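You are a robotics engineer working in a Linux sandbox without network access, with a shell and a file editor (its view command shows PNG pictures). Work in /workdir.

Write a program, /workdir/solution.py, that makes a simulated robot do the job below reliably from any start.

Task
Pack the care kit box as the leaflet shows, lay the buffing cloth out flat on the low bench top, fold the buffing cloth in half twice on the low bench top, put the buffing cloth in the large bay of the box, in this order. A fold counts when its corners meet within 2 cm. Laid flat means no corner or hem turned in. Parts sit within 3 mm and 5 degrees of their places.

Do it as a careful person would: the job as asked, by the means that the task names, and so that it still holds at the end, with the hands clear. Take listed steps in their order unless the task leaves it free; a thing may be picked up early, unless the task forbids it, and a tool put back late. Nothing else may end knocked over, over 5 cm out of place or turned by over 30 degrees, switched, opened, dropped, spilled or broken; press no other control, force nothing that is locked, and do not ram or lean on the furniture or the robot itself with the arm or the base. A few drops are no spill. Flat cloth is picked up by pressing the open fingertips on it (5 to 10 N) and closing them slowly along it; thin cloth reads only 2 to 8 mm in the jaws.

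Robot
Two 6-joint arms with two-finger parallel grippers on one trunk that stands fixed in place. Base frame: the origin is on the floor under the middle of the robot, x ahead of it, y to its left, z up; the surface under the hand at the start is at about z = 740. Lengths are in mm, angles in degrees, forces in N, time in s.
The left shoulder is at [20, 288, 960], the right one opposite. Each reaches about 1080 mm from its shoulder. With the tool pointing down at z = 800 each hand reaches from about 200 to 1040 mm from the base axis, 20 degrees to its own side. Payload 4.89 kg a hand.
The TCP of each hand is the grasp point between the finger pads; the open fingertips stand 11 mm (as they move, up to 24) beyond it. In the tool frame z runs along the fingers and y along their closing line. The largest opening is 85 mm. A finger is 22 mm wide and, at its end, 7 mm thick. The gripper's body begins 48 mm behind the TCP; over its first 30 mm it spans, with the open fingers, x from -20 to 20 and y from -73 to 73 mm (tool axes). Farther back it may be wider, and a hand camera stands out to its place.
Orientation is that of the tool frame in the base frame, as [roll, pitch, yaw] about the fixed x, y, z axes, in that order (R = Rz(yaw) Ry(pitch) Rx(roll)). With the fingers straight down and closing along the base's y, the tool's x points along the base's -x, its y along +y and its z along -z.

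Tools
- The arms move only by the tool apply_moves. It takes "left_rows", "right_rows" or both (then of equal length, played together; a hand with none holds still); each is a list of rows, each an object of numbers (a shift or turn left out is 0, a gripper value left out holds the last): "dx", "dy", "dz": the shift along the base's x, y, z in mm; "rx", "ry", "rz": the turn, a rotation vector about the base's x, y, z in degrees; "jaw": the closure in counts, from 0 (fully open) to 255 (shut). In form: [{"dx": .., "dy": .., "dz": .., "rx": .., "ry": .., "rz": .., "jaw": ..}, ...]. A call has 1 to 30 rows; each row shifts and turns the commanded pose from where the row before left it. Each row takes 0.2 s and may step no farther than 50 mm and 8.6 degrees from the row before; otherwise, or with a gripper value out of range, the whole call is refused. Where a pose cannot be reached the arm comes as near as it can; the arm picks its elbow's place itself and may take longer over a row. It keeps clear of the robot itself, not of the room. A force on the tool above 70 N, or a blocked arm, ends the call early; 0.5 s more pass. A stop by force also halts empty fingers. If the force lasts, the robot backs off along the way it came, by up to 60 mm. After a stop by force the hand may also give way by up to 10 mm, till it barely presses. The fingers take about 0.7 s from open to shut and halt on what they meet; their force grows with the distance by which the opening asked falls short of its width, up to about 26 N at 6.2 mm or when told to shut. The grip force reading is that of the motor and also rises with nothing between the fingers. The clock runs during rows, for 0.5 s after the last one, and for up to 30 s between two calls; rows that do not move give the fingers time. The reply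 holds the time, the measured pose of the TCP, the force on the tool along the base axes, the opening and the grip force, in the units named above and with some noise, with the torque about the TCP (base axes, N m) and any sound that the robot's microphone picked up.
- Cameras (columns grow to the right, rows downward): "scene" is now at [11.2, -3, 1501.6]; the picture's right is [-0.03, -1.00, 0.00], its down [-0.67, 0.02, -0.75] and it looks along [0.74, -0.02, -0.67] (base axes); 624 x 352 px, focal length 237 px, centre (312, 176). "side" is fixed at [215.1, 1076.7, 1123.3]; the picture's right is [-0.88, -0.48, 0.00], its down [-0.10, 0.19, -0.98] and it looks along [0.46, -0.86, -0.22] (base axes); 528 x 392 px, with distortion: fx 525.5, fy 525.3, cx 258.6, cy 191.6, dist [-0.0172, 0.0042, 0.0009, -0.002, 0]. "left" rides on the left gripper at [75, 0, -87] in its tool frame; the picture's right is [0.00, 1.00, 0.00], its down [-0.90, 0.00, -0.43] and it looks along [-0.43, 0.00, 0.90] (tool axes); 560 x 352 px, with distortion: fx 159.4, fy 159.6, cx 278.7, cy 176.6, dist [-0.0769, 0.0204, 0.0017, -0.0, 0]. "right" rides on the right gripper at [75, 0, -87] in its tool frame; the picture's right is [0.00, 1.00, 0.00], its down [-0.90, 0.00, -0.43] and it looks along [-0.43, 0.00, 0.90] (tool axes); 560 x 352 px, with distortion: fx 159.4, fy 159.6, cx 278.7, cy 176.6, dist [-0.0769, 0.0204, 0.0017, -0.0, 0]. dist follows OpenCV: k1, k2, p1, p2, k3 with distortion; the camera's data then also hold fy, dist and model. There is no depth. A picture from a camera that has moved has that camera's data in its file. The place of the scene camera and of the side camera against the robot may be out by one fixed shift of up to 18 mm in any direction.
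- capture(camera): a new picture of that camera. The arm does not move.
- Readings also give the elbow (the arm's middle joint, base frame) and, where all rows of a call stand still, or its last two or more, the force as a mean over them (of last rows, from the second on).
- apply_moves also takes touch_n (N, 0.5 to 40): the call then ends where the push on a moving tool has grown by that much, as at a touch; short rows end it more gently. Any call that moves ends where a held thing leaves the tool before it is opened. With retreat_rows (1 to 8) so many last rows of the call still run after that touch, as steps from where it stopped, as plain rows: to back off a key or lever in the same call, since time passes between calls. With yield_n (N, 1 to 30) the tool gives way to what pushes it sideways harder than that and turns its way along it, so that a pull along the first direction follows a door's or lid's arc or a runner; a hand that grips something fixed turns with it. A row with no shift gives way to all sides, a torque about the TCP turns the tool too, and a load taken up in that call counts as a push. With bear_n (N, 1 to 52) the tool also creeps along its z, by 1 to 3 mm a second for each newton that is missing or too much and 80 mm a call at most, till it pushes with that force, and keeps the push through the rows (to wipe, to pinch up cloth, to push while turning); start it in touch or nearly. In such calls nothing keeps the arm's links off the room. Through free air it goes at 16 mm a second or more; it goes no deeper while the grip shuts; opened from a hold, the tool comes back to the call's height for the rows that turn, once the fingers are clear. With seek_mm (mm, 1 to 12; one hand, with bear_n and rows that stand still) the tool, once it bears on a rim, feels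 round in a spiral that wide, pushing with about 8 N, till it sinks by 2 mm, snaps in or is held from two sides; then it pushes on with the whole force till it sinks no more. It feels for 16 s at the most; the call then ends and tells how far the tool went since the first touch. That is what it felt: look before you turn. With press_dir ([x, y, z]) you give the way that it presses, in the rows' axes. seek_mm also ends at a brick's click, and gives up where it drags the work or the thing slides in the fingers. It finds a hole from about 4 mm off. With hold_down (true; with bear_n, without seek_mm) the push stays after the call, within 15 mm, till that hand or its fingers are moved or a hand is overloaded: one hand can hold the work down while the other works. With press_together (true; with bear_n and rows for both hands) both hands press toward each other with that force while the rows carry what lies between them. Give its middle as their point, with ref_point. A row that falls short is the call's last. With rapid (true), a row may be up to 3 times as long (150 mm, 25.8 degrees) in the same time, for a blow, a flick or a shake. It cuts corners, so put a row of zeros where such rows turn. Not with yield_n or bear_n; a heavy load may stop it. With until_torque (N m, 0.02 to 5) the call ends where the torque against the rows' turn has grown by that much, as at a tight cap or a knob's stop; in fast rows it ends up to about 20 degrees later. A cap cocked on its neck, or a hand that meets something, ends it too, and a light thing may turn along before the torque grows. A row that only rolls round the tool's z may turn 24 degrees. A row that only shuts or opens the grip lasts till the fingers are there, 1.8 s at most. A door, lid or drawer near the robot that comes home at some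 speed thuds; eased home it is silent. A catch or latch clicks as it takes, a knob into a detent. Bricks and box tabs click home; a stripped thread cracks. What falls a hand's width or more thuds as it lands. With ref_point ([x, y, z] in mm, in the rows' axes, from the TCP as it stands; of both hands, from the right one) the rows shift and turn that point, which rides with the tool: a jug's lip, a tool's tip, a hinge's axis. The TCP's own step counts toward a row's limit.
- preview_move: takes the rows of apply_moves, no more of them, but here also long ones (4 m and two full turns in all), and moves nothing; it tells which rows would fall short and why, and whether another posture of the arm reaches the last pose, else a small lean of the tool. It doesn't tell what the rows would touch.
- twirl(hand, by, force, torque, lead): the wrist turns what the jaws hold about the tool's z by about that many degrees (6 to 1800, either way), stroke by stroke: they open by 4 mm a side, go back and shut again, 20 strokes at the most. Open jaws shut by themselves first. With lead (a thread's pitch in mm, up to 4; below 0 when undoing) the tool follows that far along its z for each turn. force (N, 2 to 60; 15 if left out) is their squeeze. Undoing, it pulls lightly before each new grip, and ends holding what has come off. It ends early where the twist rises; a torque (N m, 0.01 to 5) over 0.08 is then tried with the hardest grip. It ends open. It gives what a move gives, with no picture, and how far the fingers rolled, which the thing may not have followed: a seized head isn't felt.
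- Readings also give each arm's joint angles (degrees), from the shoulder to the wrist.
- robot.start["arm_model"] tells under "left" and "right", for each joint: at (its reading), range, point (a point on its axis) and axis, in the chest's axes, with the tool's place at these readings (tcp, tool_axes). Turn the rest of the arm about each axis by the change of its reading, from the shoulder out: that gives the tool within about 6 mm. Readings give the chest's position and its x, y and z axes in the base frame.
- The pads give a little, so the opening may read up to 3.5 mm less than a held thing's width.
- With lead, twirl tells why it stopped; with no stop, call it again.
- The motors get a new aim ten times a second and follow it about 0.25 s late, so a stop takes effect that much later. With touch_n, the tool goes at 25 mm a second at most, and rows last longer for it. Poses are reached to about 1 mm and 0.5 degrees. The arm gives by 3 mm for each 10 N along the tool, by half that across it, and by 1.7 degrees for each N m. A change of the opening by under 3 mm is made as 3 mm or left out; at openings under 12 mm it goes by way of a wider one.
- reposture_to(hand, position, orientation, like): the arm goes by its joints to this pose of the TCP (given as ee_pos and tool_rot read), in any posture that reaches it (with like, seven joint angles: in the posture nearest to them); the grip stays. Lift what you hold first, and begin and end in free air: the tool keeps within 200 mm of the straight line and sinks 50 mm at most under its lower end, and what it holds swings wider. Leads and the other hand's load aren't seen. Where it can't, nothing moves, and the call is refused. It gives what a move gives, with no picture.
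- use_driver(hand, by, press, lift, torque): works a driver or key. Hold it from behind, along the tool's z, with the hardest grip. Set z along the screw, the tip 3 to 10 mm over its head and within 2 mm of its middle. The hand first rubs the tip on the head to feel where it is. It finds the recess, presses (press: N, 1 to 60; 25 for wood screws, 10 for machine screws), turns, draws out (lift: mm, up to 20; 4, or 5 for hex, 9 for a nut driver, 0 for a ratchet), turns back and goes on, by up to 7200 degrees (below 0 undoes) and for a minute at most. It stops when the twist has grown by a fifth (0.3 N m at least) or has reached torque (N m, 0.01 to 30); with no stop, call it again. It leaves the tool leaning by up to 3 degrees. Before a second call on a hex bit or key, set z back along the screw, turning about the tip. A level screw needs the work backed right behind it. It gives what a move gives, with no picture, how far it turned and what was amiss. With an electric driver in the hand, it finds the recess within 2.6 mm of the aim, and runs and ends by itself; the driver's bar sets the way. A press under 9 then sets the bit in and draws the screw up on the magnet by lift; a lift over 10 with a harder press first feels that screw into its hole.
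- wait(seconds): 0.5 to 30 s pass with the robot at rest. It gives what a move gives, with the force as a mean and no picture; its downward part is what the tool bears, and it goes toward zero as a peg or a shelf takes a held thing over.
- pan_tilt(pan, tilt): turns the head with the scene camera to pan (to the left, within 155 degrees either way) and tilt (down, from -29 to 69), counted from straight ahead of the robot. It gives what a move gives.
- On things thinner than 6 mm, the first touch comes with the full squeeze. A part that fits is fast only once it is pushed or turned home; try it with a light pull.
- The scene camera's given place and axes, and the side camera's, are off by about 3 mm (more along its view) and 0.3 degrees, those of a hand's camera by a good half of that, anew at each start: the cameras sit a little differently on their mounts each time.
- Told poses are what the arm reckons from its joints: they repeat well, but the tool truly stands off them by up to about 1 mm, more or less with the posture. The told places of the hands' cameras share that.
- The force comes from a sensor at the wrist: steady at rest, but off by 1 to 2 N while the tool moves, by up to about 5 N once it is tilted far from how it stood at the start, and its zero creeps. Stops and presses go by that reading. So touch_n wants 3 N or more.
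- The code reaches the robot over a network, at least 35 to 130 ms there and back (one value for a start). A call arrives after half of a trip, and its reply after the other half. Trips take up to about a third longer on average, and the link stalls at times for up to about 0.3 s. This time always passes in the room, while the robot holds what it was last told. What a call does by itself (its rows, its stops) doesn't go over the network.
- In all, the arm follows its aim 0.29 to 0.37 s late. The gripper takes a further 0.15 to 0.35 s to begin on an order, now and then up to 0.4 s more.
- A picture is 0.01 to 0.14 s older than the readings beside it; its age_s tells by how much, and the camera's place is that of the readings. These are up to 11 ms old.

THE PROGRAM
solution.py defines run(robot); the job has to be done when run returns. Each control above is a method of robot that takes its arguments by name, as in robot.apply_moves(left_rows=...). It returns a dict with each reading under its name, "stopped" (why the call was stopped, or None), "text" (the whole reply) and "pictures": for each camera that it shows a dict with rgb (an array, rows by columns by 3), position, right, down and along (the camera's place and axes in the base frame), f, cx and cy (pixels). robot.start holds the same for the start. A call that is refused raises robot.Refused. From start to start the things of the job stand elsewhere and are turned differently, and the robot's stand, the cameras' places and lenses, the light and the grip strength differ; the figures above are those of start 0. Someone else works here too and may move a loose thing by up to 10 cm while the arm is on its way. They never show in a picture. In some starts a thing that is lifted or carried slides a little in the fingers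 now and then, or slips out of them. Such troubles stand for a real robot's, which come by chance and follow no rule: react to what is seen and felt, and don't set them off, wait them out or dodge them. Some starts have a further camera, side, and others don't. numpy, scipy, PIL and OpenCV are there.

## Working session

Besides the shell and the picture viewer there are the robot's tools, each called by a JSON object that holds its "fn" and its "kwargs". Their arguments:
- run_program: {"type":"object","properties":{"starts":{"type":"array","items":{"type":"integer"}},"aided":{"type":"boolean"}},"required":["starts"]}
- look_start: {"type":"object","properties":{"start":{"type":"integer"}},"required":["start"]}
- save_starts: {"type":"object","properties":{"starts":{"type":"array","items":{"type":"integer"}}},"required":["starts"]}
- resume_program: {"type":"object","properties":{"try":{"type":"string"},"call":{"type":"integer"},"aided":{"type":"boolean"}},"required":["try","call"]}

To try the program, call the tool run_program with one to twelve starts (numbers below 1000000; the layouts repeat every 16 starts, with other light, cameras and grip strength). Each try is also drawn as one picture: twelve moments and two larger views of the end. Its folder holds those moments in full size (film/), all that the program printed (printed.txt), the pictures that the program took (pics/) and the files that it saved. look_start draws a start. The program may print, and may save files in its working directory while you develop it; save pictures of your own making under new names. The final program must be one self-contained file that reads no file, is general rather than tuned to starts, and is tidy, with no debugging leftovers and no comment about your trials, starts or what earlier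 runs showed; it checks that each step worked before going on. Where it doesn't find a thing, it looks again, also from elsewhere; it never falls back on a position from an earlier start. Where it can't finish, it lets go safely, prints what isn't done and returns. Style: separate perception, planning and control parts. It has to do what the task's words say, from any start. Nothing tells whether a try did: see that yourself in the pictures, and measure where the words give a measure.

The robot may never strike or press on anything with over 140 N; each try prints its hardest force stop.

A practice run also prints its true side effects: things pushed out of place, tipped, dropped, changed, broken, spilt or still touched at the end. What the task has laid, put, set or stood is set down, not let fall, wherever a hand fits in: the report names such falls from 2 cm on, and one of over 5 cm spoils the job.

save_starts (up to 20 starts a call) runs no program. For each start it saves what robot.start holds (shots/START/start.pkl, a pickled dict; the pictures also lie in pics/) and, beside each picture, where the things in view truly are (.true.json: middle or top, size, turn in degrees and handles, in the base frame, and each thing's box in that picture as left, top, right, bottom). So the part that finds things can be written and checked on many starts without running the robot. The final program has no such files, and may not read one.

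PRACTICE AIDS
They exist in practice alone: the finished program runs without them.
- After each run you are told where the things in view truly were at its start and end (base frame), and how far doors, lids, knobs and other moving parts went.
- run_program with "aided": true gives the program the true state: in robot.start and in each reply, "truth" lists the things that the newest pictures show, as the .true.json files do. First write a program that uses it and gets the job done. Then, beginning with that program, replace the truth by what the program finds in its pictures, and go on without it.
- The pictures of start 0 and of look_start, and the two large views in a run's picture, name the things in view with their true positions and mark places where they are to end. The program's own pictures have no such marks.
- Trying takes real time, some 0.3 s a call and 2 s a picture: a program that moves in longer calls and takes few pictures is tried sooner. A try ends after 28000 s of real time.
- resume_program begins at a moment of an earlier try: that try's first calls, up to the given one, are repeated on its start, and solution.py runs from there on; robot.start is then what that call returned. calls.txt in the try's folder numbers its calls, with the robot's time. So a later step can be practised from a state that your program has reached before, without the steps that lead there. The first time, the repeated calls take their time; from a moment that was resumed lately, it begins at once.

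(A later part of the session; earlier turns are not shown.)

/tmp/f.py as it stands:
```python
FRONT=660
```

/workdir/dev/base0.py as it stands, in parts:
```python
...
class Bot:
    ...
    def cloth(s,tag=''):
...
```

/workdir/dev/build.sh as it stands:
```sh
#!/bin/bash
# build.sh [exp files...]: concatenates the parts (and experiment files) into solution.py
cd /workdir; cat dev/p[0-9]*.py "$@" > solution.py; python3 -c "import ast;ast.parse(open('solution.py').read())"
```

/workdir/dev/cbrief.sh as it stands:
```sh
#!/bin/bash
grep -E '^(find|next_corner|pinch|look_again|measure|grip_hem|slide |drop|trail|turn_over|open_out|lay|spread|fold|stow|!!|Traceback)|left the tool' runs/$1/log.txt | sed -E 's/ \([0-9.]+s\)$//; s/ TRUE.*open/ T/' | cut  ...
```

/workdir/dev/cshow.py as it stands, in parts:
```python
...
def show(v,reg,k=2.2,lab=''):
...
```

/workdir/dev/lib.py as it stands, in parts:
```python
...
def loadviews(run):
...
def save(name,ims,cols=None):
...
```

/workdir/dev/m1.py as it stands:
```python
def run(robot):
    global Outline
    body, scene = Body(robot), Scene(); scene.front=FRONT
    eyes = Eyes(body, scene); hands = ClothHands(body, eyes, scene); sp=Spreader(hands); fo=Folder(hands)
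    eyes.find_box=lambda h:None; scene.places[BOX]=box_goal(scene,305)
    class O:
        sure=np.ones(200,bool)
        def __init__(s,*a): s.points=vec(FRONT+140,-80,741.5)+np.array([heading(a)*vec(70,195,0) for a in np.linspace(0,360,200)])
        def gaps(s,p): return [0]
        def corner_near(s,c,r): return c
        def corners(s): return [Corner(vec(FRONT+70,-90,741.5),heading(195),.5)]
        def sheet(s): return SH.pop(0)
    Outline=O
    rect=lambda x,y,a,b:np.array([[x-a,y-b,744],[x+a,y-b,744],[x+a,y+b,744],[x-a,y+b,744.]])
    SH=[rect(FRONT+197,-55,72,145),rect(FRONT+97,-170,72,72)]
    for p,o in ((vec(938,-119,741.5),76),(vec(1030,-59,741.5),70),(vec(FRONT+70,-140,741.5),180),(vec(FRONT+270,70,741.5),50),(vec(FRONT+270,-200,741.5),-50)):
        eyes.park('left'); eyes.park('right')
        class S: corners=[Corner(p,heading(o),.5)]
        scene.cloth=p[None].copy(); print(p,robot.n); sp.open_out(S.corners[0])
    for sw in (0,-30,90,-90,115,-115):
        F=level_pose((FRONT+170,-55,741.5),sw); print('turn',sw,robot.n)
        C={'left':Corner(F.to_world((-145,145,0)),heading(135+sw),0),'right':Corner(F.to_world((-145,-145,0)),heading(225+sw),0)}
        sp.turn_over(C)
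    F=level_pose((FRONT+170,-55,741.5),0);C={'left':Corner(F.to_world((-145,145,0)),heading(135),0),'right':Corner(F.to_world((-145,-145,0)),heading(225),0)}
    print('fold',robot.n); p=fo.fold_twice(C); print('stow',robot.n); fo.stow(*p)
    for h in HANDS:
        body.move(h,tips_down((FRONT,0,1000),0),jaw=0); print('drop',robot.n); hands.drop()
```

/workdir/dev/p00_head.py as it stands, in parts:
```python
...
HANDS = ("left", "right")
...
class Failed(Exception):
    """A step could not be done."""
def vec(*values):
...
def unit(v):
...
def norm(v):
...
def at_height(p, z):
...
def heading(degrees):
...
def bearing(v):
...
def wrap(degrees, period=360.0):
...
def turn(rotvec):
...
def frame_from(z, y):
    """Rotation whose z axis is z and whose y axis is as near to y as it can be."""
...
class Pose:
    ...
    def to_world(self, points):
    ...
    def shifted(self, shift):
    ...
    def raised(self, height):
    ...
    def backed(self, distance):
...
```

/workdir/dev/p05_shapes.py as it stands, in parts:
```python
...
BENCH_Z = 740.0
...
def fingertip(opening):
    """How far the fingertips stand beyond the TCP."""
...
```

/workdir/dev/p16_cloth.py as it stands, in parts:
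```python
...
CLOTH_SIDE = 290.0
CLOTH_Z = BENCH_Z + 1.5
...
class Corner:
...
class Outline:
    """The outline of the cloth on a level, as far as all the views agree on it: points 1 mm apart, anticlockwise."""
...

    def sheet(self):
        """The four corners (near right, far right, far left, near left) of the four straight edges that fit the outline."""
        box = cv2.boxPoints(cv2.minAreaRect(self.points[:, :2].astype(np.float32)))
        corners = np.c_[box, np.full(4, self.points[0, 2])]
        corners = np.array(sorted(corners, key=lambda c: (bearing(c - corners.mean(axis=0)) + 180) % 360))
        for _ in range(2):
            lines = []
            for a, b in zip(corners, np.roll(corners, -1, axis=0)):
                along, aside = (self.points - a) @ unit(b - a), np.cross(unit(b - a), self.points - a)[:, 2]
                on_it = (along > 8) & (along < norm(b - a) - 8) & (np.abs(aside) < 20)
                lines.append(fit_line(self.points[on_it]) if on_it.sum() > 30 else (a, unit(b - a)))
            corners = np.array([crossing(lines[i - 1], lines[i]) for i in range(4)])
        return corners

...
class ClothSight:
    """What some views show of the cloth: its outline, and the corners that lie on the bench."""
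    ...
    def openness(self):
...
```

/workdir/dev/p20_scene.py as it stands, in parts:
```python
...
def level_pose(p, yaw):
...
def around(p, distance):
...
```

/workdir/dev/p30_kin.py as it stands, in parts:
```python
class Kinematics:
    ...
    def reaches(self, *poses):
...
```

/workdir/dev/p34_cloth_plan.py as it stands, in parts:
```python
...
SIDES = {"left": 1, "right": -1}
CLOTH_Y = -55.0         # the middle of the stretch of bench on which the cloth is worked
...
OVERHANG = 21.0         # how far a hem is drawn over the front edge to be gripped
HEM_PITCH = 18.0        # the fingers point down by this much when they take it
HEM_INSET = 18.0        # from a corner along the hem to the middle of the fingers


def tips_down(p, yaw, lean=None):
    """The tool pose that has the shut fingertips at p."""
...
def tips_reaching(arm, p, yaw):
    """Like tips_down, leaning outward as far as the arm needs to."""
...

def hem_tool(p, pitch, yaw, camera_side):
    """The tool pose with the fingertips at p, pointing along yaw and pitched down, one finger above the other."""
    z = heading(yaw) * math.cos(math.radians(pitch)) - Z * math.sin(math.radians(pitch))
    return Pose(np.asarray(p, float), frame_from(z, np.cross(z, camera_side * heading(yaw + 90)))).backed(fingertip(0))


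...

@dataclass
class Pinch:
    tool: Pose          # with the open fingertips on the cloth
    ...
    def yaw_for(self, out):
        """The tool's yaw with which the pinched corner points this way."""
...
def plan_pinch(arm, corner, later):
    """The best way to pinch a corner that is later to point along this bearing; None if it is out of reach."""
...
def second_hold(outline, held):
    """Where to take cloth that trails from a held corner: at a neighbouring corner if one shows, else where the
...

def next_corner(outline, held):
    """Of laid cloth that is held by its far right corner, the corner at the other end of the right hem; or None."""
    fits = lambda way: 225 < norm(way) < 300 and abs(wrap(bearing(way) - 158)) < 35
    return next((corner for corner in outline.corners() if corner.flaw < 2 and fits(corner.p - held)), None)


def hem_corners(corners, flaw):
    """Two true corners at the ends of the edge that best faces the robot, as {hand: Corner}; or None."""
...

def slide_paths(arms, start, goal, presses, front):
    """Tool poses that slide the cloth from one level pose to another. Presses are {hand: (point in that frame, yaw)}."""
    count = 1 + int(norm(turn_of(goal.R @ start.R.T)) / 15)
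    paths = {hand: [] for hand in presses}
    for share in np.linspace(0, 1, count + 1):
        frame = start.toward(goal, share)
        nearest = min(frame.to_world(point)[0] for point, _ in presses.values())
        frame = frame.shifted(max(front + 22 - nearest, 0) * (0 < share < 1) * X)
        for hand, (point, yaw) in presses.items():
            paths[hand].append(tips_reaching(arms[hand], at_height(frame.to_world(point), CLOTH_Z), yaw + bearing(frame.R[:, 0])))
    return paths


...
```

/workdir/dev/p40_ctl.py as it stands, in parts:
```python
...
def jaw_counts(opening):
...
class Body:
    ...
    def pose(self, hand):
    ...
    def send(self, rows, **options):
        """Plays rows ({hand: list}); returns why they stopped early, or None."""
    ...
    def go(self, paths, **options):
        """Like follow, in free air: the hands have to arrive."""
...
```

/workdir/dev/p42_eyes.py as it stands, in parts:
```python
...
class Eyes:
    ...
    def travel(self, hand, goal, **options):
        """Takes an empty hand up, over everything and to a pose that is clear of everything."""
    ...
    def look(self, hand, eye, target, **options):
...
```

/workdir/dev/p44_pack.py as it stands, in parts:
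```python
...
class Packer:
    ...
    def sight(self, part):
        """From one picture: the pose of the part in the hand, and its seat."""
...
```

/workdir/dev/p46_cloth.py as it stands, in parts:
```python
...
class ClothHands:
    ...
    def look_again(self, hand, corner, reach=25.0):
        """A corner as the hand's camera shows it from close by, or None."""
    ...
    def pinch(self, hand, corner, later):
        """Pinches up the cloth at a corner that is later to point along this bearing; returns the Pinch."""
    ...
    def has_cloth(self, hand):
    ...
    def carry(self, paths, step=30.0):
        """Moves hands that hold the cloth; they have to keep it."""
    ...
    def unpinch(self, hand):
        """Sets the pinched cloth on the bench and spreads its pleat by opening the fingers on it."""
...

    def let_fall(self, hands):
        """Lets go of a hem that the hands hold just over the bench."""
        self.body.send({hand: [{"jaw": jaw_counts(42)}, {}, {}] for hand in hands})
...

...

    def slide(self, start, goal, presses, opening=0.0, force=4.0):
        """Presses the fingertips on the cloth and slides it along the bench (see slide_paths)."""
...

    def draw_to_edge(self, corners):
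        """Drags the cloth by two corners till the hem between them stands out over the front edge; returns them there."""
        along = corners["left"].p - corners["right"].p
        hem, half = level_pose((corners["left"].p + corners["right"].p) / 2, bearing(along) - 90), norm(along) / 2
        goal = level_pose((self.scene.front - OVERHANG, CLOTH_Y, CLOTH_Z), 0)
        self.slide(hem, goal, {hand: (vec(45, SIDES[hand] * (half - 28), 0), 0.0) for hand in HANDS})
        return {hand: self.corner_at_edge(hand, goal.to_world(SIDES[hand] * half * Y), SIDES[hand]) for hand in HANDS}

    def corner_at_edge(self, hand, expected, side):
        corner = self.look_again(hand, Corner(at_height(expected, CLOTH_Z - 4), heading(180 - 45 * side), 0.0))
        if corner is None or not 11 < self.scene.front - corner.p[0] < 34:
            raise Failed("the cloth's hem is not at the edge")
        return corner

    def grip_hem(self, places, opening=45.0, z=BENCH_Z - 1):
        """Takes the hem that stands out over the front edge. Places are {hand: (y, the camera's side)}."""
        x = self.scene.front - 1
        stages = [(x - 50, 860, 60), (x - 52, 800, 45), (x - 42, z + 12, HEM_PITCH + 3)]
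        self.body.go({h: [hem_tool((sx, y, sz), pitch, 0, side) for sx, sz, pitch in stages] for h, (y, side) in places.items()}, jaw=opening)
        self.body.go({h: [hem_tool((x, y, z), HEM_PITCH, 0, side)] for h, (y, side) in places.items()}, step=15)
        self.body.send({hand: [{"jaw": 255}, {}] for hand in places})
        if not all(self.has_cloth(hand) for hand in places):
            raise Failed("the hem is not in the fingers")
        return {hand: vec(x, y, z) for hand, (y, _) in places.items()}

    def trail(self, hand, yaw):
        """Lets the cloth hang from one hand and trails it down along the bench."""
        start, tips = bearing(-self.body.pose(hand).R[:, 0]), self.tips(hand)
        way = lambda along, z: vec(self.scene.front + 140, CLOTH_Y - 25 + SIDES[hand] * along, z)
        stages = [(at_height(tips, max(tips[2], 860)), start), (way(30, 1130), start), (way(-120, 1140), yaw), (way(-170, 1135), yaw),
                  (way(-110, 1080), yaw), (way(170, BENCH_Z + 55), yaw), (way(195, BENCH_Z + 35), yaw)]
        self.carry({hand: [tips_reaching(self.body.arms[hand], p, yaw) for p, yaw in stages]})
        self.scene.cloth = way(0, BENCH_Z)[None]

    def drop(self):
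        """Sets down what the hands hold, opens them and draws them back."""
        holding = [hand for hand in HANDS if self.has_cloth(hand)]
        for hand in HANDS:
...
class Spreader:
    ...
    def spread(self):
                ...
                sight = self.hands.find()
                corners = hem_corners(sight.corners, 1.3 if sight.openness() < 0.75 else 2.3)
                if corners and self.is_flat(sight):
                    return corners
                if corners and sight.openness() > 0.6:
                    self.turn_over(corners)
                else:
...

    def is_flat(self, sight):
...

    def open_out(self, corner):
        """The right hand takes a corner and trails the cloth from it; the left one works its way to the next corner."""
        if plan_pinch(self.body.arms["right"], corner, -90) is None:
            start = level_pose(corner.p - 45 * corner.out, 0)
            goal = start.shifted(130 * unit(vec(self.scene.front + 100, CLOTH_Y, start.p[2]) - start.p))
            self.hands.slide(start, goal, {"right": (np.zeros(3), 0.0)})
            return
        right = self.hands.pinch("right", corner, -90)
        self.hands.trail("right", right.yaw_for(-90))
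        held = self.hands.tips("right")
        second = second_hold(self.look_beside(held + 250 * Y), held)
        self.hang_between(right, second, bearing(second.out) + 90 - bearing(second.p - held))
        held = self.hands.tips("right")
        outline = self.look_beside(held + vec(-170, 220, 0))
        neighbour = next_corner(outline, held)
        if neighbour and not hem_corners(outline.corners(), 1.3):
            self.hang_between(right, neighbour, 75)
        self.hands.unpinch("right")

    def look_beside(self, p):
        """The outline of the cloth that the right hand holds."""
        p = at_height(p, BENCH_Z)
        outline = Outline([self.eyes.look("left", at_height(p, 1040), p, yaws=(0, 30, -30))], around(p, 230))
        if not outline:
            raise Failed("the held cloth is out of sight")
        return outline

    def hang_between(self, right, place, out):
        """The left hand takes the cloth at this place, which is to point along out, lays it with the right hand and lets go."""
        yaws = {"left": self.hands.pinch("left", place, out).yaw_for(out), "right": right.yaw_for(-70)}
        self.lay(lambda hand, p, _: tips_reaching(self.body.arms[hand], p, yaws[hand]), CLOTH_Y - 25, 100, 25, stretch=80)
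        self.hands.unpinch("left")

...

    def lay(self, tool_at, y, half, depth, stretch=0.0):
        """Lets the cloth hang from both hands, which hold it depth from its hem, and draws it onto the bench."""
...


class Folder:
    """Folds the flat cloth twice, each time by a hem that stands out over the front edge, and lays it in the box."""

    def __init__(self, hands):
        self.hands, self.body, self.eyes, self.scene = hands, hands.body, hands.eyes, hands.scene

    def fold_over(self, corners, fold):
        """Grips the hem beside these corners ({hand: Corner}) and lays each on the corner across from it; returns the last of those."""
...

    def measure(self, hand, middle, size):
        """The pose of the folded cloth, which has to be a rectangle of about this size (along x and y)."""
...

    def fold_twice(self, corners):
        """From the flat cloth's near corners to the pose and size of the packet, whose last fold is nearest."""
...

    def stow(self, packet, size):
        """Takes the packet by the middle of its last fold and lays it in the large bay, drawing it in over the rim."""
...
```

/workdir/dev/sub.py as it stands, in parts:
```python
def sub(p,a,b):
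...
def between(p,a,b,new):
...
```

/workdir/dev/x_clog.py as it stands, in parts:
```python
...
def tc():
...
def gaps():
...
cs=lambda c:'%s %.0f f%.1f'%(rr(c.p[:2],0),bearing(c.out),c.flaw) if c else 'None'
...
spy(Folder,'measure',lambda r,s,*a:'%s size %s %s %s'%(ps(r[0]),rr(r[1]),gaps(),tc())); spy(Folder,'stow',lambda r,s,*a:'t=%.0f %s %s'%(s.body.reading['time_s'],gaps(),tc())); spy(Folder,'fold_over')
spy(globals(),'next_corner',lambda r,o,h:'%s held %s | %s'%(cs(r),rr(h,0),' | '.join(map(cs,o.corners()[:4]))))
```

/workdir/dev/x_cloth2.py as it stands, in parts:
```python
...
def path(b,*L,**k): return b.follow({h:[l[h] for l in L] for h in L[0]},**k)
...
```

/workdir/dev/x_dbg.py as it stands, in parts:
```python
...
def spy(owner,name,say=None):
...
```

{"fn": "run_program", "kwargs": {"starts": [0], "aided": true}}

```text
start 0: the program ran to its end; ended at 39 s after 16 calls; force stops 0; side effects: none; picture: runs/038_start0/film.png
truly, at the start (base frame, mm): care kit box middle [812.0, 246.0, 756.0], turned 163.0 degrees; box divider middle [658.0, -471.0, 762.0], turned -105.0 degrees; well rack middle [750.0, -535.0, 767.0], turned -90.0 degrees; board oil bottle middle [959.0, -512.0, 794.0], turned 79.0 degrees; beeswax tin middle [847.0, -463.0, 769.0], turned 2.0 degrees; wax applicator middle [919.0, -368.0, 754.0], turned 153.0 degrees; sanding cork middle [904.0, -493.0, 776.0], turned -40.0 degrees; buffing cloth middle [836.0, -201.0, 757.0], its own corners [[710.0, -202.0, 743.0], [812.0, -231.0, 741.0], [938.0, -119.0, 741.0], [830.0, -276.0, 741.0]], 27% lying open; low bench top top [1010.0, -200.0, 740.0], turned -90.0 degrees; large bay of the box top [821.0, 276.0, 746.0], turned 163.0 degrees; care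 kit job board middle [805.0, -535.0, 750.0], turned -90.0 degrees
truly, at the end (base frame, mm): care kit box middle [812.0, 246.0, 756.0], turned 163.0 degrees; box divider middle [658.0, -471.0, 762.0], turned -105.0 degrees; well rack middle [750.0, -535.0, 767.0], turned -90.0 degrees; board oil bottle middle [959.0, -512.0, 794.0], turned 79.0 degrees; beeswax tin middle [847.0, -463.0, 769.0], turned 2.0 degrees; wax applicator middle [919.0, -368.0, 754.0], turned 153.0 degrees; sanding cork middle [904.0, -493.0, 776.0], turned -40.0 degrees; buffing cloth middle [836.0, -201.0, 757.0], its own corners [[710.0, -202.0, 743.0], [812.0, -231.0, 741.0], [938.0, -119.0, 741.0], [830.0, -276.0, 741.0]], 27% lying open; low bench top top [1010.0, -200.0, 740.0], turned -90.0 degrees; large bay of the box top [821.0, 276.0, 746.0], turned 163.0 degrees
```

```bash
cd /workdir; cut -c1-210 runs/038_start0/log.txt
```

```text
   . 1 3.7 l[577.0 75.4 938.5] o45.1/0 F[1.8 -3.4 4.3] r[577.5 -184.9 938.2] o45.1/0 F[0.5 -3.8 -0.1]  
   . 2 6.5 l[577.5 -5.7 939.1] o45.1/0 F[2.5 14.6 4.4] r[577.6 -104.6 938.7] o45.1/0 F[0.4 -22.0 -0.8]  
>> 20 0 [600.1 -6.6 930.9] [600.1 -103.7 930.5] apart 97 
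   . 3 7.8 l[578.4 77.2 937.0] o45.1/0 F[2.2 -4.4 3.7] r[578.0 -187.1 937.5] o45.1/0 F[0.6 -3.7 0.1]  
   . 4 10.6 l[578.2 -3.6 938.1] o45.1/0 F[2.4 -3.8 3.4] r[577.7 -106.0 937.3] o45.1/0 F[0.3 -3.8 0.1]  
>> 20 15 [600.0 -9.8 930.1] [599.5 -99.8 929.4] apart 90 
   . 5 11.9 l[579.6 85.0 937.7] o45.1/0 F[2.1 -3.5 2.9] r[579.4 -194.9 937.2] o45.1/0 F[0.7 -3.2 -0.3]  
   . 6 14.7 l[579.4 0.9 938.2] o45.1/0 F[2.3 -3.1 3.3] r[578.8 -110.2 936.5] o45.1/0 F[0.2 -3.8 0.1]  
>> 20 25 [599.8 -9.3 930.8] [599.2 -100.0 929.0] apart 91 
   . 7 17.4 l[838.9 86.2 951.7] o45.1/0 F[0.6 -0.6 0.4] r[838.1 -194.9 950.9] o45.1/0 F[-0.7 -0.2 0.2]  
   . 8 20.1 l[838.7 0.7 952.1] o45.1/0 F[0.6 0.2 -0.1] r[838.8 -110.3 951.4] o45.1/0 F[-0.1 -0.7 -0.2]  
>> 86 25 [840.2 -9.5 930.4] [840.4 -100.0 929.8] apart 91 
   . 9 21.5 l[838.9 82.1 953.7] o45.1/0 F[0.3 0.0 -0.3] r[838.7 -191.3 952.5] o45.1/0 F[-0.4 0.5 0.0]  
   . 10 24.2 l[838.1 -2.8 953.3] o45.1/0 F[0.7 0.2 -0.3] r[838.5 -106.5 952.2] o45.1/0 F[-0.2 -0.4 0.0]  
>> 86 15 [839.7 -9.1 930.2] [840.2 -100.2 929.1] apart 91 
   . 11 25.5 l[838.8 76.2 954.1] o45.1/0 F[-0.8 -0.5 0.5] r[839.0 -185.4 953.4] o45.1/0 F[0.4 0.3 -0.1]  
   . 12 28.3 l[840.3 -5.0 954.4] o45.1/0 F[-1.3 12.8 -0.6] r[839.4 -104.9 953.9] o45.1/0 F[0.9 -12.1 0.5]  
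>> 86 0 [842.0 -5.7 930.5] [841.1 -104.2 930.0] apart 98 
   . 13 31.6 l[659.0 72.1 954.5] o0.0/16 F[-0.4 -0.1 -0.4] r[659.2 -181.1 953.8] o0.0/21 F[0.3 0.5 -0.3]  
   . 14 34.6 l[662.6 1.8 953.3] o0.0/15 F[-2.0 38.8 0.2] r[662.6 -111.6 953.6] o0.0/21 F[1.7 -38.3 -0.4]  
>> down 0 0 [662.6 0.2 929.4] [662.6 -110.1 929.6] apart 110
   . 15 36.1 l[657.3 71.3 953.2] o0.0/15 F[0.3 -0.1 -0.5] r[657.3 -181.8 952.4] o0.0/21 F[-0.1 0.3 0.0]  
   . 16 38.6 l[658.9 -1.0 951.8] o0.0/15 F[0.8 0.7 -0.2] r[659.9 -108.2 952.6] o0.0/21 F[-0.2 -0.4 0.1]  
>> down 0 20 [658.8 -9.2 929.3] [659.9 -99.9 930.1] apart 91
```

```bash
cd /workdir/dev; python3 - <<'E'
from sub import *
# ---- perception
sub('p16_cloth.py','''    def sheet(self):''','''    def edge_end(self, corner, side):
        """The end of the nearly straight edge that leaves a corner anticlockwise (side 1) or clockwise (side -1)."""
        first = np.linalg.norm(self.points - corner.p, axis=1).argmin()
        run = self.points[(first + side * np.arange(min(len(self.points) // 2, 350))) % len(self.points)] - corner.p
        straight = lambda last: norm(run[last]) < CLOTH_SIDE + 12 and np.abs(np.cross(unit(run[last]), run[:last])[:, 2]).max() < 13
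        return corner.p + run[next((last for last in range(len(run) - 1, 5, -3) if straight(last)), 5)]

    def sheet(self):''')
# ---- planning
between('p34_cloth_plan.py','def next_corner(','def slide_paths(','''def near_hem(sight):
    """The ends ({hand: Corner}) of the best stretch of hem that runs from a true corner and faces the robot; or None."""
    options = []
    for corner, (hand, other) in itertools.product([c for c in sight.corners if c.flaw < 1.6], (HANDS, HANDS[::-1])):
        p = sight.outline.edge_end(corner, SIDES[hand])
        end = next((c for c in sight.corners if norm(c.p - p) < 28), Corner(p, unit(p - corner.p), 9.0))
        ends = {hand: corner, other: end}
        along = ends["left"].p - ends["right"].p
        askew = abs(wrap(bearing(along) - 90))
        if norm(along) > 190 and askew < 65:
            options.append((corner.flaw + min(end.flaw, 3) / 2 + askew / 40 + (CLOTH_SIDE - norm(along)) / 60, ends))
    return min(options, key=lambda option: option[0])[1] if options else None


def hem_inset(corner):
    """From the end of a hem to the middle of the fingers that take it."""
    return 17.0 if corner.flaw < 2 else 38.0


''')
between('p34_cloth_plan.py','@dataclass\nclass Fold',None,'''def landings(tips, corners, targets):
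    """Where the fingertips that hold a hem end, so that its corners fall on the targets. All are by hand."""
    ends = {hand: targets[hand] + (tips[hand] - corners[hand]) * (-1, 1, 0) - FOLD_SPRING * X for hand in HANDS}
    middle, along = (ends["left"] + ends["right"]) / 2, unit(ends["left"] - ends["right"])
    return {hand: middle + SIDES[hand] * along * (norm(tips["left"] - tips["right"]) - 1) / 2 for hand in HANDS}
''')
sub('p34_cloth_plan.py','HEM_INSET = 18.0        # from a corner along the hem to the middle of the fingers\n','FOLD_SPRING = 8.0       # a hem that is let go falls this much farther than it stood in the fingers\n')
between('p34_cloth_plan.py','def hem_tool(','@dataclass\nclass Pinch','''def hem_tool(p, pitch, yaw, camera_side, toe=0.0):
    """The tool pose with the fingertips at p, pointing along yaw and pitched down, one finger above the other.
    Toe swings the hand out to the camera's side, to make room for the other one."""
    z = heading(yaw) * math.cos(math.radians(pitch)) - Z * math.sin(math.radians(pitch))
    R = frame_from(z, np.cross(z, camera_side * heading(yaw + 90)))
    return Pose(np.asarray(p, float), R @ turn(-toe * Y)).backed(fingertip(0))


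def reachable_hem_tool(arm, p, pitch, camera_side, toe=0.0):
    """Like hem_tool, pointing ahead and pitched less if the arm needs that."""
    tools = [hem_tool(p, pitch - less, 0, camera_side, toe) for less in (0, 4, 8, 12, 16, 24)]
    return next((tool for tool in tools if arm.reaches(tool.shifted(5 * X))), tools[0])


def toe_for(places):
    """The toe that hands need which work at these two places."""
    return float(np.clip((160 - norm(np.subtract(*places))) / 4.5, 0, 15))


''')
# ---- control
between('p46_cloth.py','    def let_fall(self','    def slide(self','''    def set_hem(self, corners):
        """Lets go of a hem that is held just over the bench, and pats down its corners ({hand: point}), which keep some bend."""
        self.body.send({hand: [{"jaw": jaw_counts(48)}, {}, {}] for hand in HANDS})
        self.body.go({hand: [self.body.pose(hand).backed(30)] for hand in HANDS}, step=15)
        toe, paths = toe_for(corners.values()) * 1.5, {hand: [] for hand in HANDS}
        for hand, (inset, z) in itertools.product(HANDS, ((22, 42), (22, 42), (21, 0), (21, 12), (8, 14), (8, 0), (8, 75))):
            tool = reachable_hem_tool(self.body.arms[hand], at_height(corners[hand] - inset * vec(1, SIDES[hand], 0), CLOTH_Z + z), 90, SIDES[hand], toe)
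            paths[hand].append(tool.raised(11 * abs(tool.R[2, 0]) + 7 * abs(tool.R[2, 1]) - 0.5))
        self.body.go({hand: path[:2] for hand, path in paths.items()}, jaw=0)
        self.body.go({hand: path[2:] for hand, path in paths.items()}, step=7)

    def lift_off(self, hands):
        self.body.go({hand: [self.body.pose(hand).raised(70)] for hand in hands}, step=20)

''')
between('p46_cloth.py','    def draw_to_edge(self','    def trail(self','''    def draw_to_edge(self, corners):
        """Drags the cloth by the ends of a hem till that stands out over the front edge; returns them there."""
        along = corners["left"].p - corners["right"].p
        hem, half = level_pose((corners["left"].p + corners["right"].p) / 2, bearing(along) - 90), norm(along) / 2
        goal = level_pose((self.scene.front - OVERHANG, CLOTH_Y, CLOTH_Z), 0)
        presses = {hand: (vec(max(40, self.scene.front + 20 - c.p[0]), SIDES[hand] * (half - hem_inset(c) - 12), 0), 0.0) for hand, c in corners.items()}
        self.slide(hem, goal, presses)
        ends = {hand: Corner(goal.to_world(SIDES[hand] * half * Y), heading(180 - 45 * SIDES[hand]), c.flaw) for hand, c in corners.items()}
        return {hand: self.end_at_edge(self.eyes.view(hand), ends[hand], SIDES[hand]) for hand in HANDS}

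    def end_at_edge(self, view, expected, side):
        """The end of a hem that has been drawn over the front edge."""
        outline = Outline([view], around(expected.p, 90), CLOTH_Z - 4)
        y = (outline.corner_near(expected, 25) or expected).p[1]
        hem = outline.points[np.abs(outline.points[:, 1] - y + side * hem_inset(expected)) < 8, 0]
        if not len(hem) or not 11 < self.scene.front - hem.min() < 34:
            raise Failed("the cloth's hem is not at the edge")
        return Corner(vec(hem.min(), y, CLOTH_Z), expected.out, expected.flaw)

    def grip_hem(self, places, toe=0.0, opening=45.0, z=BENCH_Z - 1):
        """Takes the hem that stands out over the front edge. Places are {hand: (y, the camera's side)}."""
        x = self.scene.front - 1 - toe / 6
        stages = [(x - 50, 860, 60), (x - 52, 800, 45), (x - 42, z + 12, HEM_PITCH + 3)]
        self.body.go({h: [hem_tool((sx, y, sz), pitch, 0, side, toe) for sx, sz, pitch in stages] for h, (y, side) in places.items()}, jaw=opening)
        self.body.go({h: [hem_tool((x, y, z), HEM_PITCH, 0, side, toe)] for h, (y, side) in places.items()}, step=15)
        self.body.send({hand: [{"jaw": 255}, {}] for hand in places})
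        if not all(self.has_cloth(hand) for hand in places):
            raise Failed("the hem is not in the fingers")
        return {hand: vec(x, y, z) for hand, (y, _) in places.items()}

    def grip_ends(self, ends):
        """Takes such a hem beside its ends ({hand: Corner}); returns the places of the fingertips, and the hands' toe."""
        places = {hand: end.p[1] - SIDES[hand] * hem_inset(end) for hand, end in ends.items()}
        toe = toe_for(places.values())
        return self.grip_hem({hand: (y, SIDES[hand]) for hand, y in places.items()}, toe), toe

''')
sub('p46_cloth.py','''                corners = hem_corners(sight.corners, 1.3 if sight.openness() < 0.75 else 2.3)
                if corners and self.is_flat(sight):
                    return corners
                if corners and sight.openness() > 0.6:
                    self.turn_over(corners)''','''                hem = near_hem(sight)
                if hem and self.is_flat(sight):
                    return hem
                if hem and sight.openness() > 0.52:
                    self.turn_over(hem)''')
between('p46_cloth.py','    def open_out(self','    def lay(self','''    def open_out(self, corner):
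        """Takes one corner, trails the cloth from it, takes a second hold, and lays the cloth."""
        if plan_pinch(self.body.arms["right"], corner, -90) is None:
            start = level_pose(corner.p - 45 * corner.out, 0)
            goal = start.shifted(130 * unit(vec(self.scene.front + 100, CLOTH_Y, start.p[2]) - start.p))
            self.hands.slide(start, goal, {"right": (np.zeros(3), 0.0)})
            return
        right = self.hands.pinch("right", corner, -90)
        self.hands.trail("right", right.yaw_for(-90))
        held = self.hands.tips("right")
        middle = at_height(held + 250 * Y, BENCH_Z)
        outline = Outline([self.eyes.look("left", at_height(middle, 1040), middle, yaws=(0, 30, -30))], around(middle, 220))
        if not outline:
            raise Failed("the trailing cloth is out of sight")
        second = second_hold(outline, held)
        swing = 90 - bearing(second.p - held)
        left = self.hands.pinch("left", second, bearing(second.out) + swing)
        yaws = {"left": left.yaw + swing, "right": right.yaw_for(swing - 80)}
        self.lay(lambda hand, p, _: tips_reaching(self.body.arms[hand], p, yaws[hand]), CLOTH_Y - 25, 100, 25, stretch=80)
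        for hand in HANDS:
            self.hands.unpinch(hand)

    def turn_over(self, hem):
        """Takes the cloth by a hem and lays it anew, so that the other corners hang out and pass over the edge."""
        ends = self.hands.draw_to_edge(hem)
        tips, toe = self.hands.grip_ends(ends)
        tool_at = lambda hand, p, pitch: reachable_hem_tool(self.body.arms[hand], p, pitch, SIDES[hand], toe)
        self.hands.carry({h: [tool_at(h, tips[h] + 16 * Z, HEM_PITCH), tool_at(h, tips[h] + vec(30, 0, 60), 35)] for h in HANDS}, step=20)
        self.lay(tool_at, CLOTH_Y, norm(tips["left"] - tips["right"]) / 2, OVERHANG)
        self.hands.set_hem({h: self.hands.tips(h) + (tips[h] - ends[h].p) * (1, -1, 0) + 3 * X for h in HANDS})

''')
between('p46_cloth.py','    def fold_over(self','    def measure(self','''    def fold_over(self, ends):
        """Grips the hem beside its ends ({hand: Corner}) and lays each on the corner across from it; returns the middle between those."""
        tips, toe = self.hands.grip_ends(ends)
        tool_at = lambda hand, p, z, pitch: reachable_hem_tool(self.body.arms[hand], at_height(p, z), pitch, SIDES[hand], toe)
        self.hands.carry({h: [tool_at(h, tips[h] + x * X, z, pitch) for x, z, pitch in self.ARC] for h in HANDS}, step=20)
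        targets = {}
        for hand in HANDS:
            expected = Corner(at_height(ends[hand].p + CLOTH_SIDE * X, CLOTH_Z + 1), heading(45 * SIDES[hand]), 0.0)
            targets[hand] = (self.hands.look_again(hand, expected, 35) or expected).p
        goals = landings(tips, {hand: ends[hand].p for hand in HANDS}, targets)
        self.hands.carry({hand: [tool_at(hand, goals[hand], 751 + toe / 5, 86)] for hand in HANDS}, step=10)
        self.hands.set_hem(targets)
        return (targets["left"] + targets["right"]) / 2

''')
between('p46_cloth.py','    def fold_twice(self','    def stow(self','''    def fold_twice(self, hem):
        """From the flat cloth's near hem to the pose and size of the packet, whose last fold is nearest."""
        half = CLOTH_SIDE / 2
        far = self.fold_over(self.hands.draw_to_edge(hem))
        strip, size = self.measure("right", far - half / 2 * X, (half, CLOTH_SIDE))
        goal = level_pose((self.scene.front - OVERHANG + size[1] / 2, CLOTH_Y, strip.p[2]), -90)
        self.hands.slide(strip, goal, {"right": (vec(0, -30, 0), 0.0)}, opening=85, force=5)
        ends = {hand: Corner(goal.to_world((-SIDES[hand] * size[0] / 2, -size[1] / 2, 0)), heading(180 - 45 * SIDES[hand]), 0.0) for hand in HANDS}
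        self.eyes.travel("right", tips_down((self.scene.front + 25, CLOTH_Y, BENCH_Z + 85), 0))
        view = self.eyes.view("right")
        far = self.fold_over({hand: self.hands.end_at_edge(view, ends[hand], SIDES[hand]) for hand in HANDS})
        return self.measure("left", far - half / 2 * X, (half, half))

''')
sub('p46_cloth.py','''in the box."""
''','''in the box."""
    ARC = ((0, 755, HEM_PITCH), (39, 790, 30), (108, 850, 55), (152, 845, 70), (224, 772, 84))     # the fingertips' x, z and pitch
''')
s=open('x_clog.py').read(); s=s[:s.index("spy(globals(),'next_corner'")]
s+="spy(globals(),'near_hem',lambda r,s:r and 'L %s R %s'%(cs(r['left']),cs(r['right'])))\nspy(ClothHands,'end_at_edge',lambda r,s,v,e,d:'exp %s seen %s %s'%(cs(e),cs(r),tc()))\n"
open('x_clog.py','w').write(s)
s=open('m1.py').read().replace("rect(FRONT+97,-170,72,72)","rect(FRONT+197,-55,72,72)").replace("        def gaps(s,p)","        def gaps(s,p)").replace("    Outline=O\n","    Outline=O; hands.end_at_edge=lambda v,e,s:e\n").replace("(0,-30,90,-90,115,-115)","(0,-30,65,-65)")
open('m1.py','w').write(s)
E
sed -i 's/next_corner/near_hem|end_at_edge/' cbrief.sh; sed -n '/^class Folder/,/def fold_over/p' p46_cloth.py
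cd ..; for F in 610 660; do echo FRONT=$F > /tmp/f.py; dev/build.sh /tmp/f.py dev/m1.py; python3 dev/mock.py 0 | grep -vE '^(drop|\[)'; done
cat > /tmp/v.py <<'E'
exec(open('/workdir/dev/cshow.py').read().split("if __name__")[0])
ims=[]
for r in ['035_start%d'%s for s in (0,7,11,15)]+['036_start%d'%s for s in (1,6,11,15)]:
    V=loadviews(r); ns=[n for n,v in V.items() if v.camera.p[2]>1060 and v.e['hand']=='right' and v.e['places'].get('box',[[0,0]])[0][1]>250]
    for a,b in zip(ns,ns[1:]):
        if b-a==2:
            f=V[a].e['front']; S=ClothSight([V[a],V[b]],((f-45,-480),(f+500,330)))
            if not .45<S.openness()<.93: continue
            reg=((f-30,-370),(f+430,210)); im=show(V[b],reg,3,'%s %d %.2f'%(r[2:3]+r[9:],a,S.openness())); h=near_hem(S)
            px=lambda p:(int((210-p[1])/3),int((f+430-p[0])/3))
            if h: cv2.line(im,px(h['left'].p),px(h['right'].p),(255,0,255),1); [cv2.circle(im,px(c.p),4,(255,0,255),1+(c.flaw<2)) for c in h.values()]
            ims.append(im)
save('a',ims,8)
E
python3 /tmp/v.py
```

```text
class Folder:
    """Folds the flat cloth twice, each time by a hem that stands out over the front edge, and lays it in the box."""
    ARC = ((0, 755, HEM_PITCH), (39, 790, 30), (108, 850, 55), (152, 845, 70), (224, 772, 84))     # the fingertips' x, z and pitch

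    def __init__(self, hands):
        self.hands, self.body, self.eyes, self.scene = hands, hands.body, hands.eyes, hands.scene

    def fold_over(self, ends):
turn 0 133
turn -30 150
UNREACHABLE call 151 left [914.  82. 900.] [ 0.07 -0.   -1.  ]
turn 65 167
UNREACHABLE call 168 left [914.  82. 900.] [ 0.07  0.   -1.  ]
turn -65 184
UNREACHABLE call 185 left [914.  82. 900.] [ 0.07  0.   -1.  ]
fold 201
UNREACHABLE call 202 left [914.  82. 900.] [ 0.07  0.   -1.  ]
stow 238
mock ok: calls 269 time 646
UNREACHABLE call 29 right [ 947. -255.  900.] [-0. -0. -1.]
UNREACHABLE call 56 right [ 947. -255.  900.] [-0.  0. -1.]
UNREACHABLE call 82 right [ 947. -255.  900.] [ 0.  0. -1.]
UNREACHABLE call 109 right [ 947. -255.  900.] [ 0.  0. -1.]
turn 0 133
UNREACHABLE call 135 right [ 947. -255.  900.] [ 0.  0. -1.]
turn -30 150
turn 65 167
turn -65 184
fold 201
UNREACHABLE call 236 right [ 921. -121.  900.] [-0.    0.09 -1.  ]
stow 238
mock ok: calls 269 time 649
```

View /tmp/a.png

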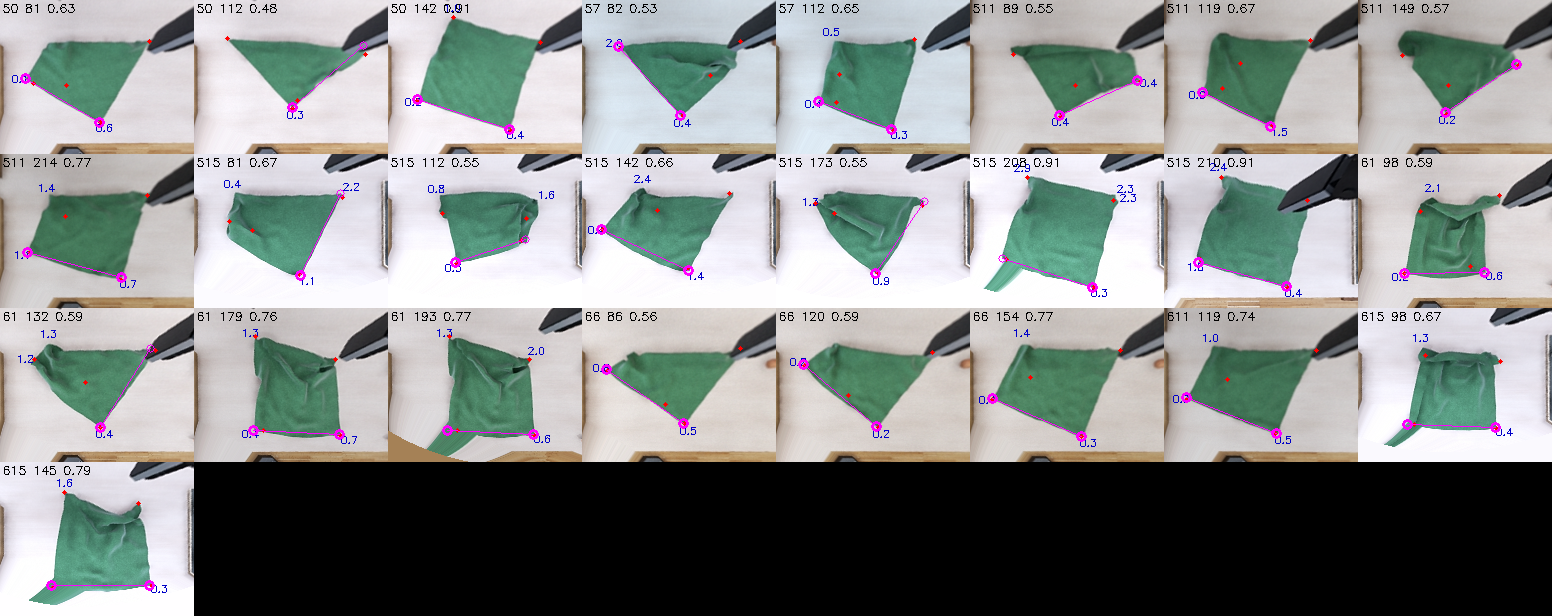

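```bash
cd /workdir; dev/build.sh dev/c1.py dev/x_dbg.py dev/x_clog.py; python3 -c "import solution"
```

```text
(no output)
```

{"fn": "run_program", "kwargs": {"starts": [1,2,10,15], "aided": true}}

```text
start 1: the program ran to its end; ended at 400 s after 186 calls; force stops 0; side effects: none; picture: runs/039_start1/film.png
truly, at the start (base frame, mm): care kit box middle [834.0, 56.0, 756.0], turned 132.0 degrees; box divider middle [647.0, -458.0, 762.0], turned -92.0 degrees; well rack middle [740.0, -544.0, 767.0], turned -92.0 degrees; board oil bottle middle [837.0, -602.0, 794.0], turned -126.0 degrees; beeswax tin middle [863.0, -399.0, 759.0], turned 3.0 degrees; wax applicator middle [909.0, -591.0, 776.0], turned -44.0 degrees; sanding cork middle [990.0, -432.0, 753.0], turned 94.0 degrees; buffing cloth middle [812.0, -236.0, 757.0], its own corners [[689.0, -256.0, 741.0], [796.0, -256.0, 741.0], [923.0, -152.0, 741.0], [819.0, -302.0, 741.0]], 22% lying open; low bench top top [1010.0, -200.0, 740.0], turned -90.0 degrees; large bay of the box top [857.0, 77.0, 746.0], turned 132.0 degrees; care kit job board middle [795.0, -546.0, 750.0], turned -92.0 degrees
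truly, at the end (base frame, mm): care kit box middle [770.0, 305.0, 756.0], turned 90.0 degrees; box divider middle [647.0, -458.0, 762.0], turned -92.0 degrees; well rack middle [740.0, -544.0, 767.0], turned -92.0 degrees; board oil bottle middle [837.0, -602.0, 794.0], turned -126.0 degrees; beeswax tin middle [863.0, -399.0, 759.0], turned 3.0 degrees; wax applicator middle [909.0, -591.0, 776.0], turned -44.0 degrees; sanding cork middle [990.0, -432.0, 753.0], turned 94.0 degrees; buffing cloth middle [781.0, -41.0, 741.0], its own corners [[633.0, 53.0, 741.0], [929.0, 47.0, 741.0], [930.0, -185.0, 744.0], [636.0, -182.0, 744.0]], 90% lying open; low bench top top [1010.0, -200.0, 740.0], turned -90.0 degrees; large bay of the box top [801.0, 305.0, 746.0], turned 90.0 degrees; care kit leaflet middle [1202.0, -230.0, 873.0], turned -100.0 degrees
Not done the cloth is not laid out flat (None)

start 2: the program ran to its end; ended at 404 s after 186 calls; force stops 0; side effects: none; picture: runs/039_start2/film.png
truly, at the start (base frame, mm): care kit box middle [787.0, 272.0, 756.0], turned 15.0 degrees; box divider middle [630.0, -441.0, 749.0], turned 107.0 degrees; well rack middle [733.0, -365.0, 766.0], turned -91.0 degrees; board oil bottle middle [887.0, -659.0, 757.0], turned 2.0 degrees; beeswax tin middle [915.0, -533.0, 769.0], turned -25.0 degrees; wax applicator middle [898.0, -411.0, 776.0], turned -57.0 degrees; sanding cork middle [818.0, -551.0, 776.0], turned 16.0 degrees; buffing cloth middle [825.0, -179.0, 758.0], its own corners [[716.0, -192.0, 741.0], [812.0, -205.0, 741.0], [925.0, -95.0, 741.0], [829.0, -255.0, 741.0]], 26% lying open; low bench top top [1010.0, -150.0, 740.0], turned -90.0 degrees; large bay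 of the box top [795.0, 242.0, 746.0], turned 15.0 degrees; care kit job board middle [805.0, -485.0, 750.0], turned -90.0 degrees
truly, at the end (base frame, mm): care kit box middle [770.0, 305.0, 756.0], turned 90.0 degrees; box divider middle [630.0, -441.0, 748.0], turned 107.0 degrees; well rack middle [733.0, -365.0, 766.0], turned -91.0 degrees; board oil bottle middle [887.0, -659.0, 757.0], turned 2.0 degrees; beeswax tin middle [915.0, -533.0, 769.0], turned -25.0 degrees; wax applicator middle [898.0, -411.0, 776.0], turned -57.0 degrees; sanding cork middle [818.0, -551.0, 776.0], turned 16.0 degrees; buffing cloth middle [780.0, -42.0, 741.0], its own corners [[633.0, 49.0, 741.0], [927.0, 50.0, 741.0], [929.0, -187.0, 745.0], [634.0, -181.0, 741.0]], 91% lying open; low bench top top [1010.0, -150.0, 740.0], turned -90.0 degrees; large bay of the box top [801.0, 305.0, 746.0], turned 90.0 degrees; care kit leaflet middle [1195.0, -150.0, 873.0], turned -90.0 degrees
Not done the cloth is not laid out flat (None)

start 10: the program ran to its end; ended at 369 s after 173 calls; force stops 0; side effects: none; picture: runs/039_start10/film.png
truly, at the start (base frame, mm): care kit box middle [818.0, 86.0, 756.0], turned 104.0 degrees; box divider middle [665.0, -489.0, 765.0], turned -89.0 degrees; well rack middle [735.0, -489.0, 767.0], turned -89.0 degrees; board oil bottle middle [876.0, -378.0, 794.0], turned 96.0 degrees; beeswax tin middle [936.0, -362.0, 765.0], turned -133.0 degrees; wax applicator middle [859.0, -517.0, 776.0], turned 0.0 degrees; sanding cork middle [991.0, -463.0, 753.0], turned -92.0 degrees; buffing cloth middle [845.0, -198.0, 760.0], its own corners [[735.0, -223.0, 741.0], [832.0, -228.0, 741.0], [947.0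, -107.0, 741.0], [826.0, -246.0, 745.0]], 19% lying open; low bench top top [1010.0, -150.0, 740.0], turned -90.0 degrees; large bay of the box top [848.0, 93.0, 746.0], turned 104.0 degrees; care kit job board middle [790.0, -488.0, 750.0], turned -89.0 degrees
truly, at the end (base frame, mm): care kit box middle [771.0, 306.0, 756.0], turned 90.0 degrees; box divider middle [665.0, -489.0, 765.0], turned -89.0 degrees; well rack middle [735.0, -489.0, 767.0], turned -89.0 degrees; board oil bottle middle [876.0, -378.0, 794.0], turned 96.0 degrees; beeswax tin middle [936.0, -362.0, 765.0], turned -133.0 degrees; wax applicator middle [859.0, -517.0, 776.0], turned 0.0 degrees; sanding cork middle [991.0, -463.0, 753.0], turned -92.0 degrees; buffing cloth middle [811.0, 288.0, 761.0], its own corners [[723.0, 251.0, 747.0], [832.0, 178.0, 779.0], [868.0, 165.0, 800.0], [730.0, 260.0, 748.0]], 30% lying open; low bench top top [1010.0, -150.0, 740.0], turned -90.0 degrees; large bay of the box top [802.0, 306.0, 746.0], turned 90.0 degrees; mdf backing board middle [1130.0, 400.0, 749.0], turned -90.0 degrees; care kit job board middle [790.0, -488.0, 750.0], turned -89.0 degrees

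start 15: the program ran to its end; ended at 524 s after 219 calls; force stops 0; side effects: none; picture: runs/039_start15/film.png
truly, at the start (base frame, mm): care kit box middle [902.0, 113.0, 756.0], turned -175.0 degrees; box divider middle [730.0, -461.0, 765.0], turned -90.0 degrees; well rack middle [800.0, -461.0, 767.0], turned -90.0 degrees; board oil bottle middle [994.0, -483.0, 794.0], turned -178.0 degrees; beeswax tin middle [872.0, -396.0, 769.0], turned -162.0 degrees; wax applicator middle [948.0, -375.0, 776.0], turned -30.0 degrees; sanding cork middle [910.0, -520.0, 776.0], turned 63.0 degrees; buffing cloth middle [916.0, -147.0, 758.0], its own corners [[793.0, -154.0, 741.0], [906.0, -176.0, 741.0], [1030.0, -59.0, 741.0], [893.0, -207.0, 741.0]], 28% lying open; low bench top top [1060.0, -150.0, 740.0], turned -90.0 degrees; large bay of the box top [899.0, 144.0, 746.0], turned -175.0 degrees
truly, at the end (base frame, mm): care kit box middle [821.0, 307.0, 756.0], turned 90.0 degrees; box divider middle [730.0, -461.0, 765.0], turned -90.0 degrees; well rack middle [800.0, -461.0, 767.0], turned -90.0 degrees; board oil bottle middle [994.0, -483.0, 794.0], turned -178.0 degrees; beeswax tin middle [872.0, -396.0, 769.0], turned -162.0 degrees; wax applicator middle [948.0, -375.0, 776.0], turned -30.0 degrees; sanding cork middle [910.0, -520.0, 776.0], turned 63.0 degrees; buffing cloth middle [873.0, -93.0, 747.0], its own corners [[969.0, -185.0, 749.0], [914.0, 32.0, 741.0], [953.0, -161.0, 741.0], [722.0, -182.0, 755.0]], 44% lying open; low bench top top [1060.0, -150.0, 740.0], turned -90.0 degrees; large bay of the box top [852.0, 307.0, 746.0], turned 90.0 degrees; care kit leaflet middle [1249.0, -211.0, 873.0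], turned -87.0 degrees
Not done the cloth is not laid out flat (None)
```

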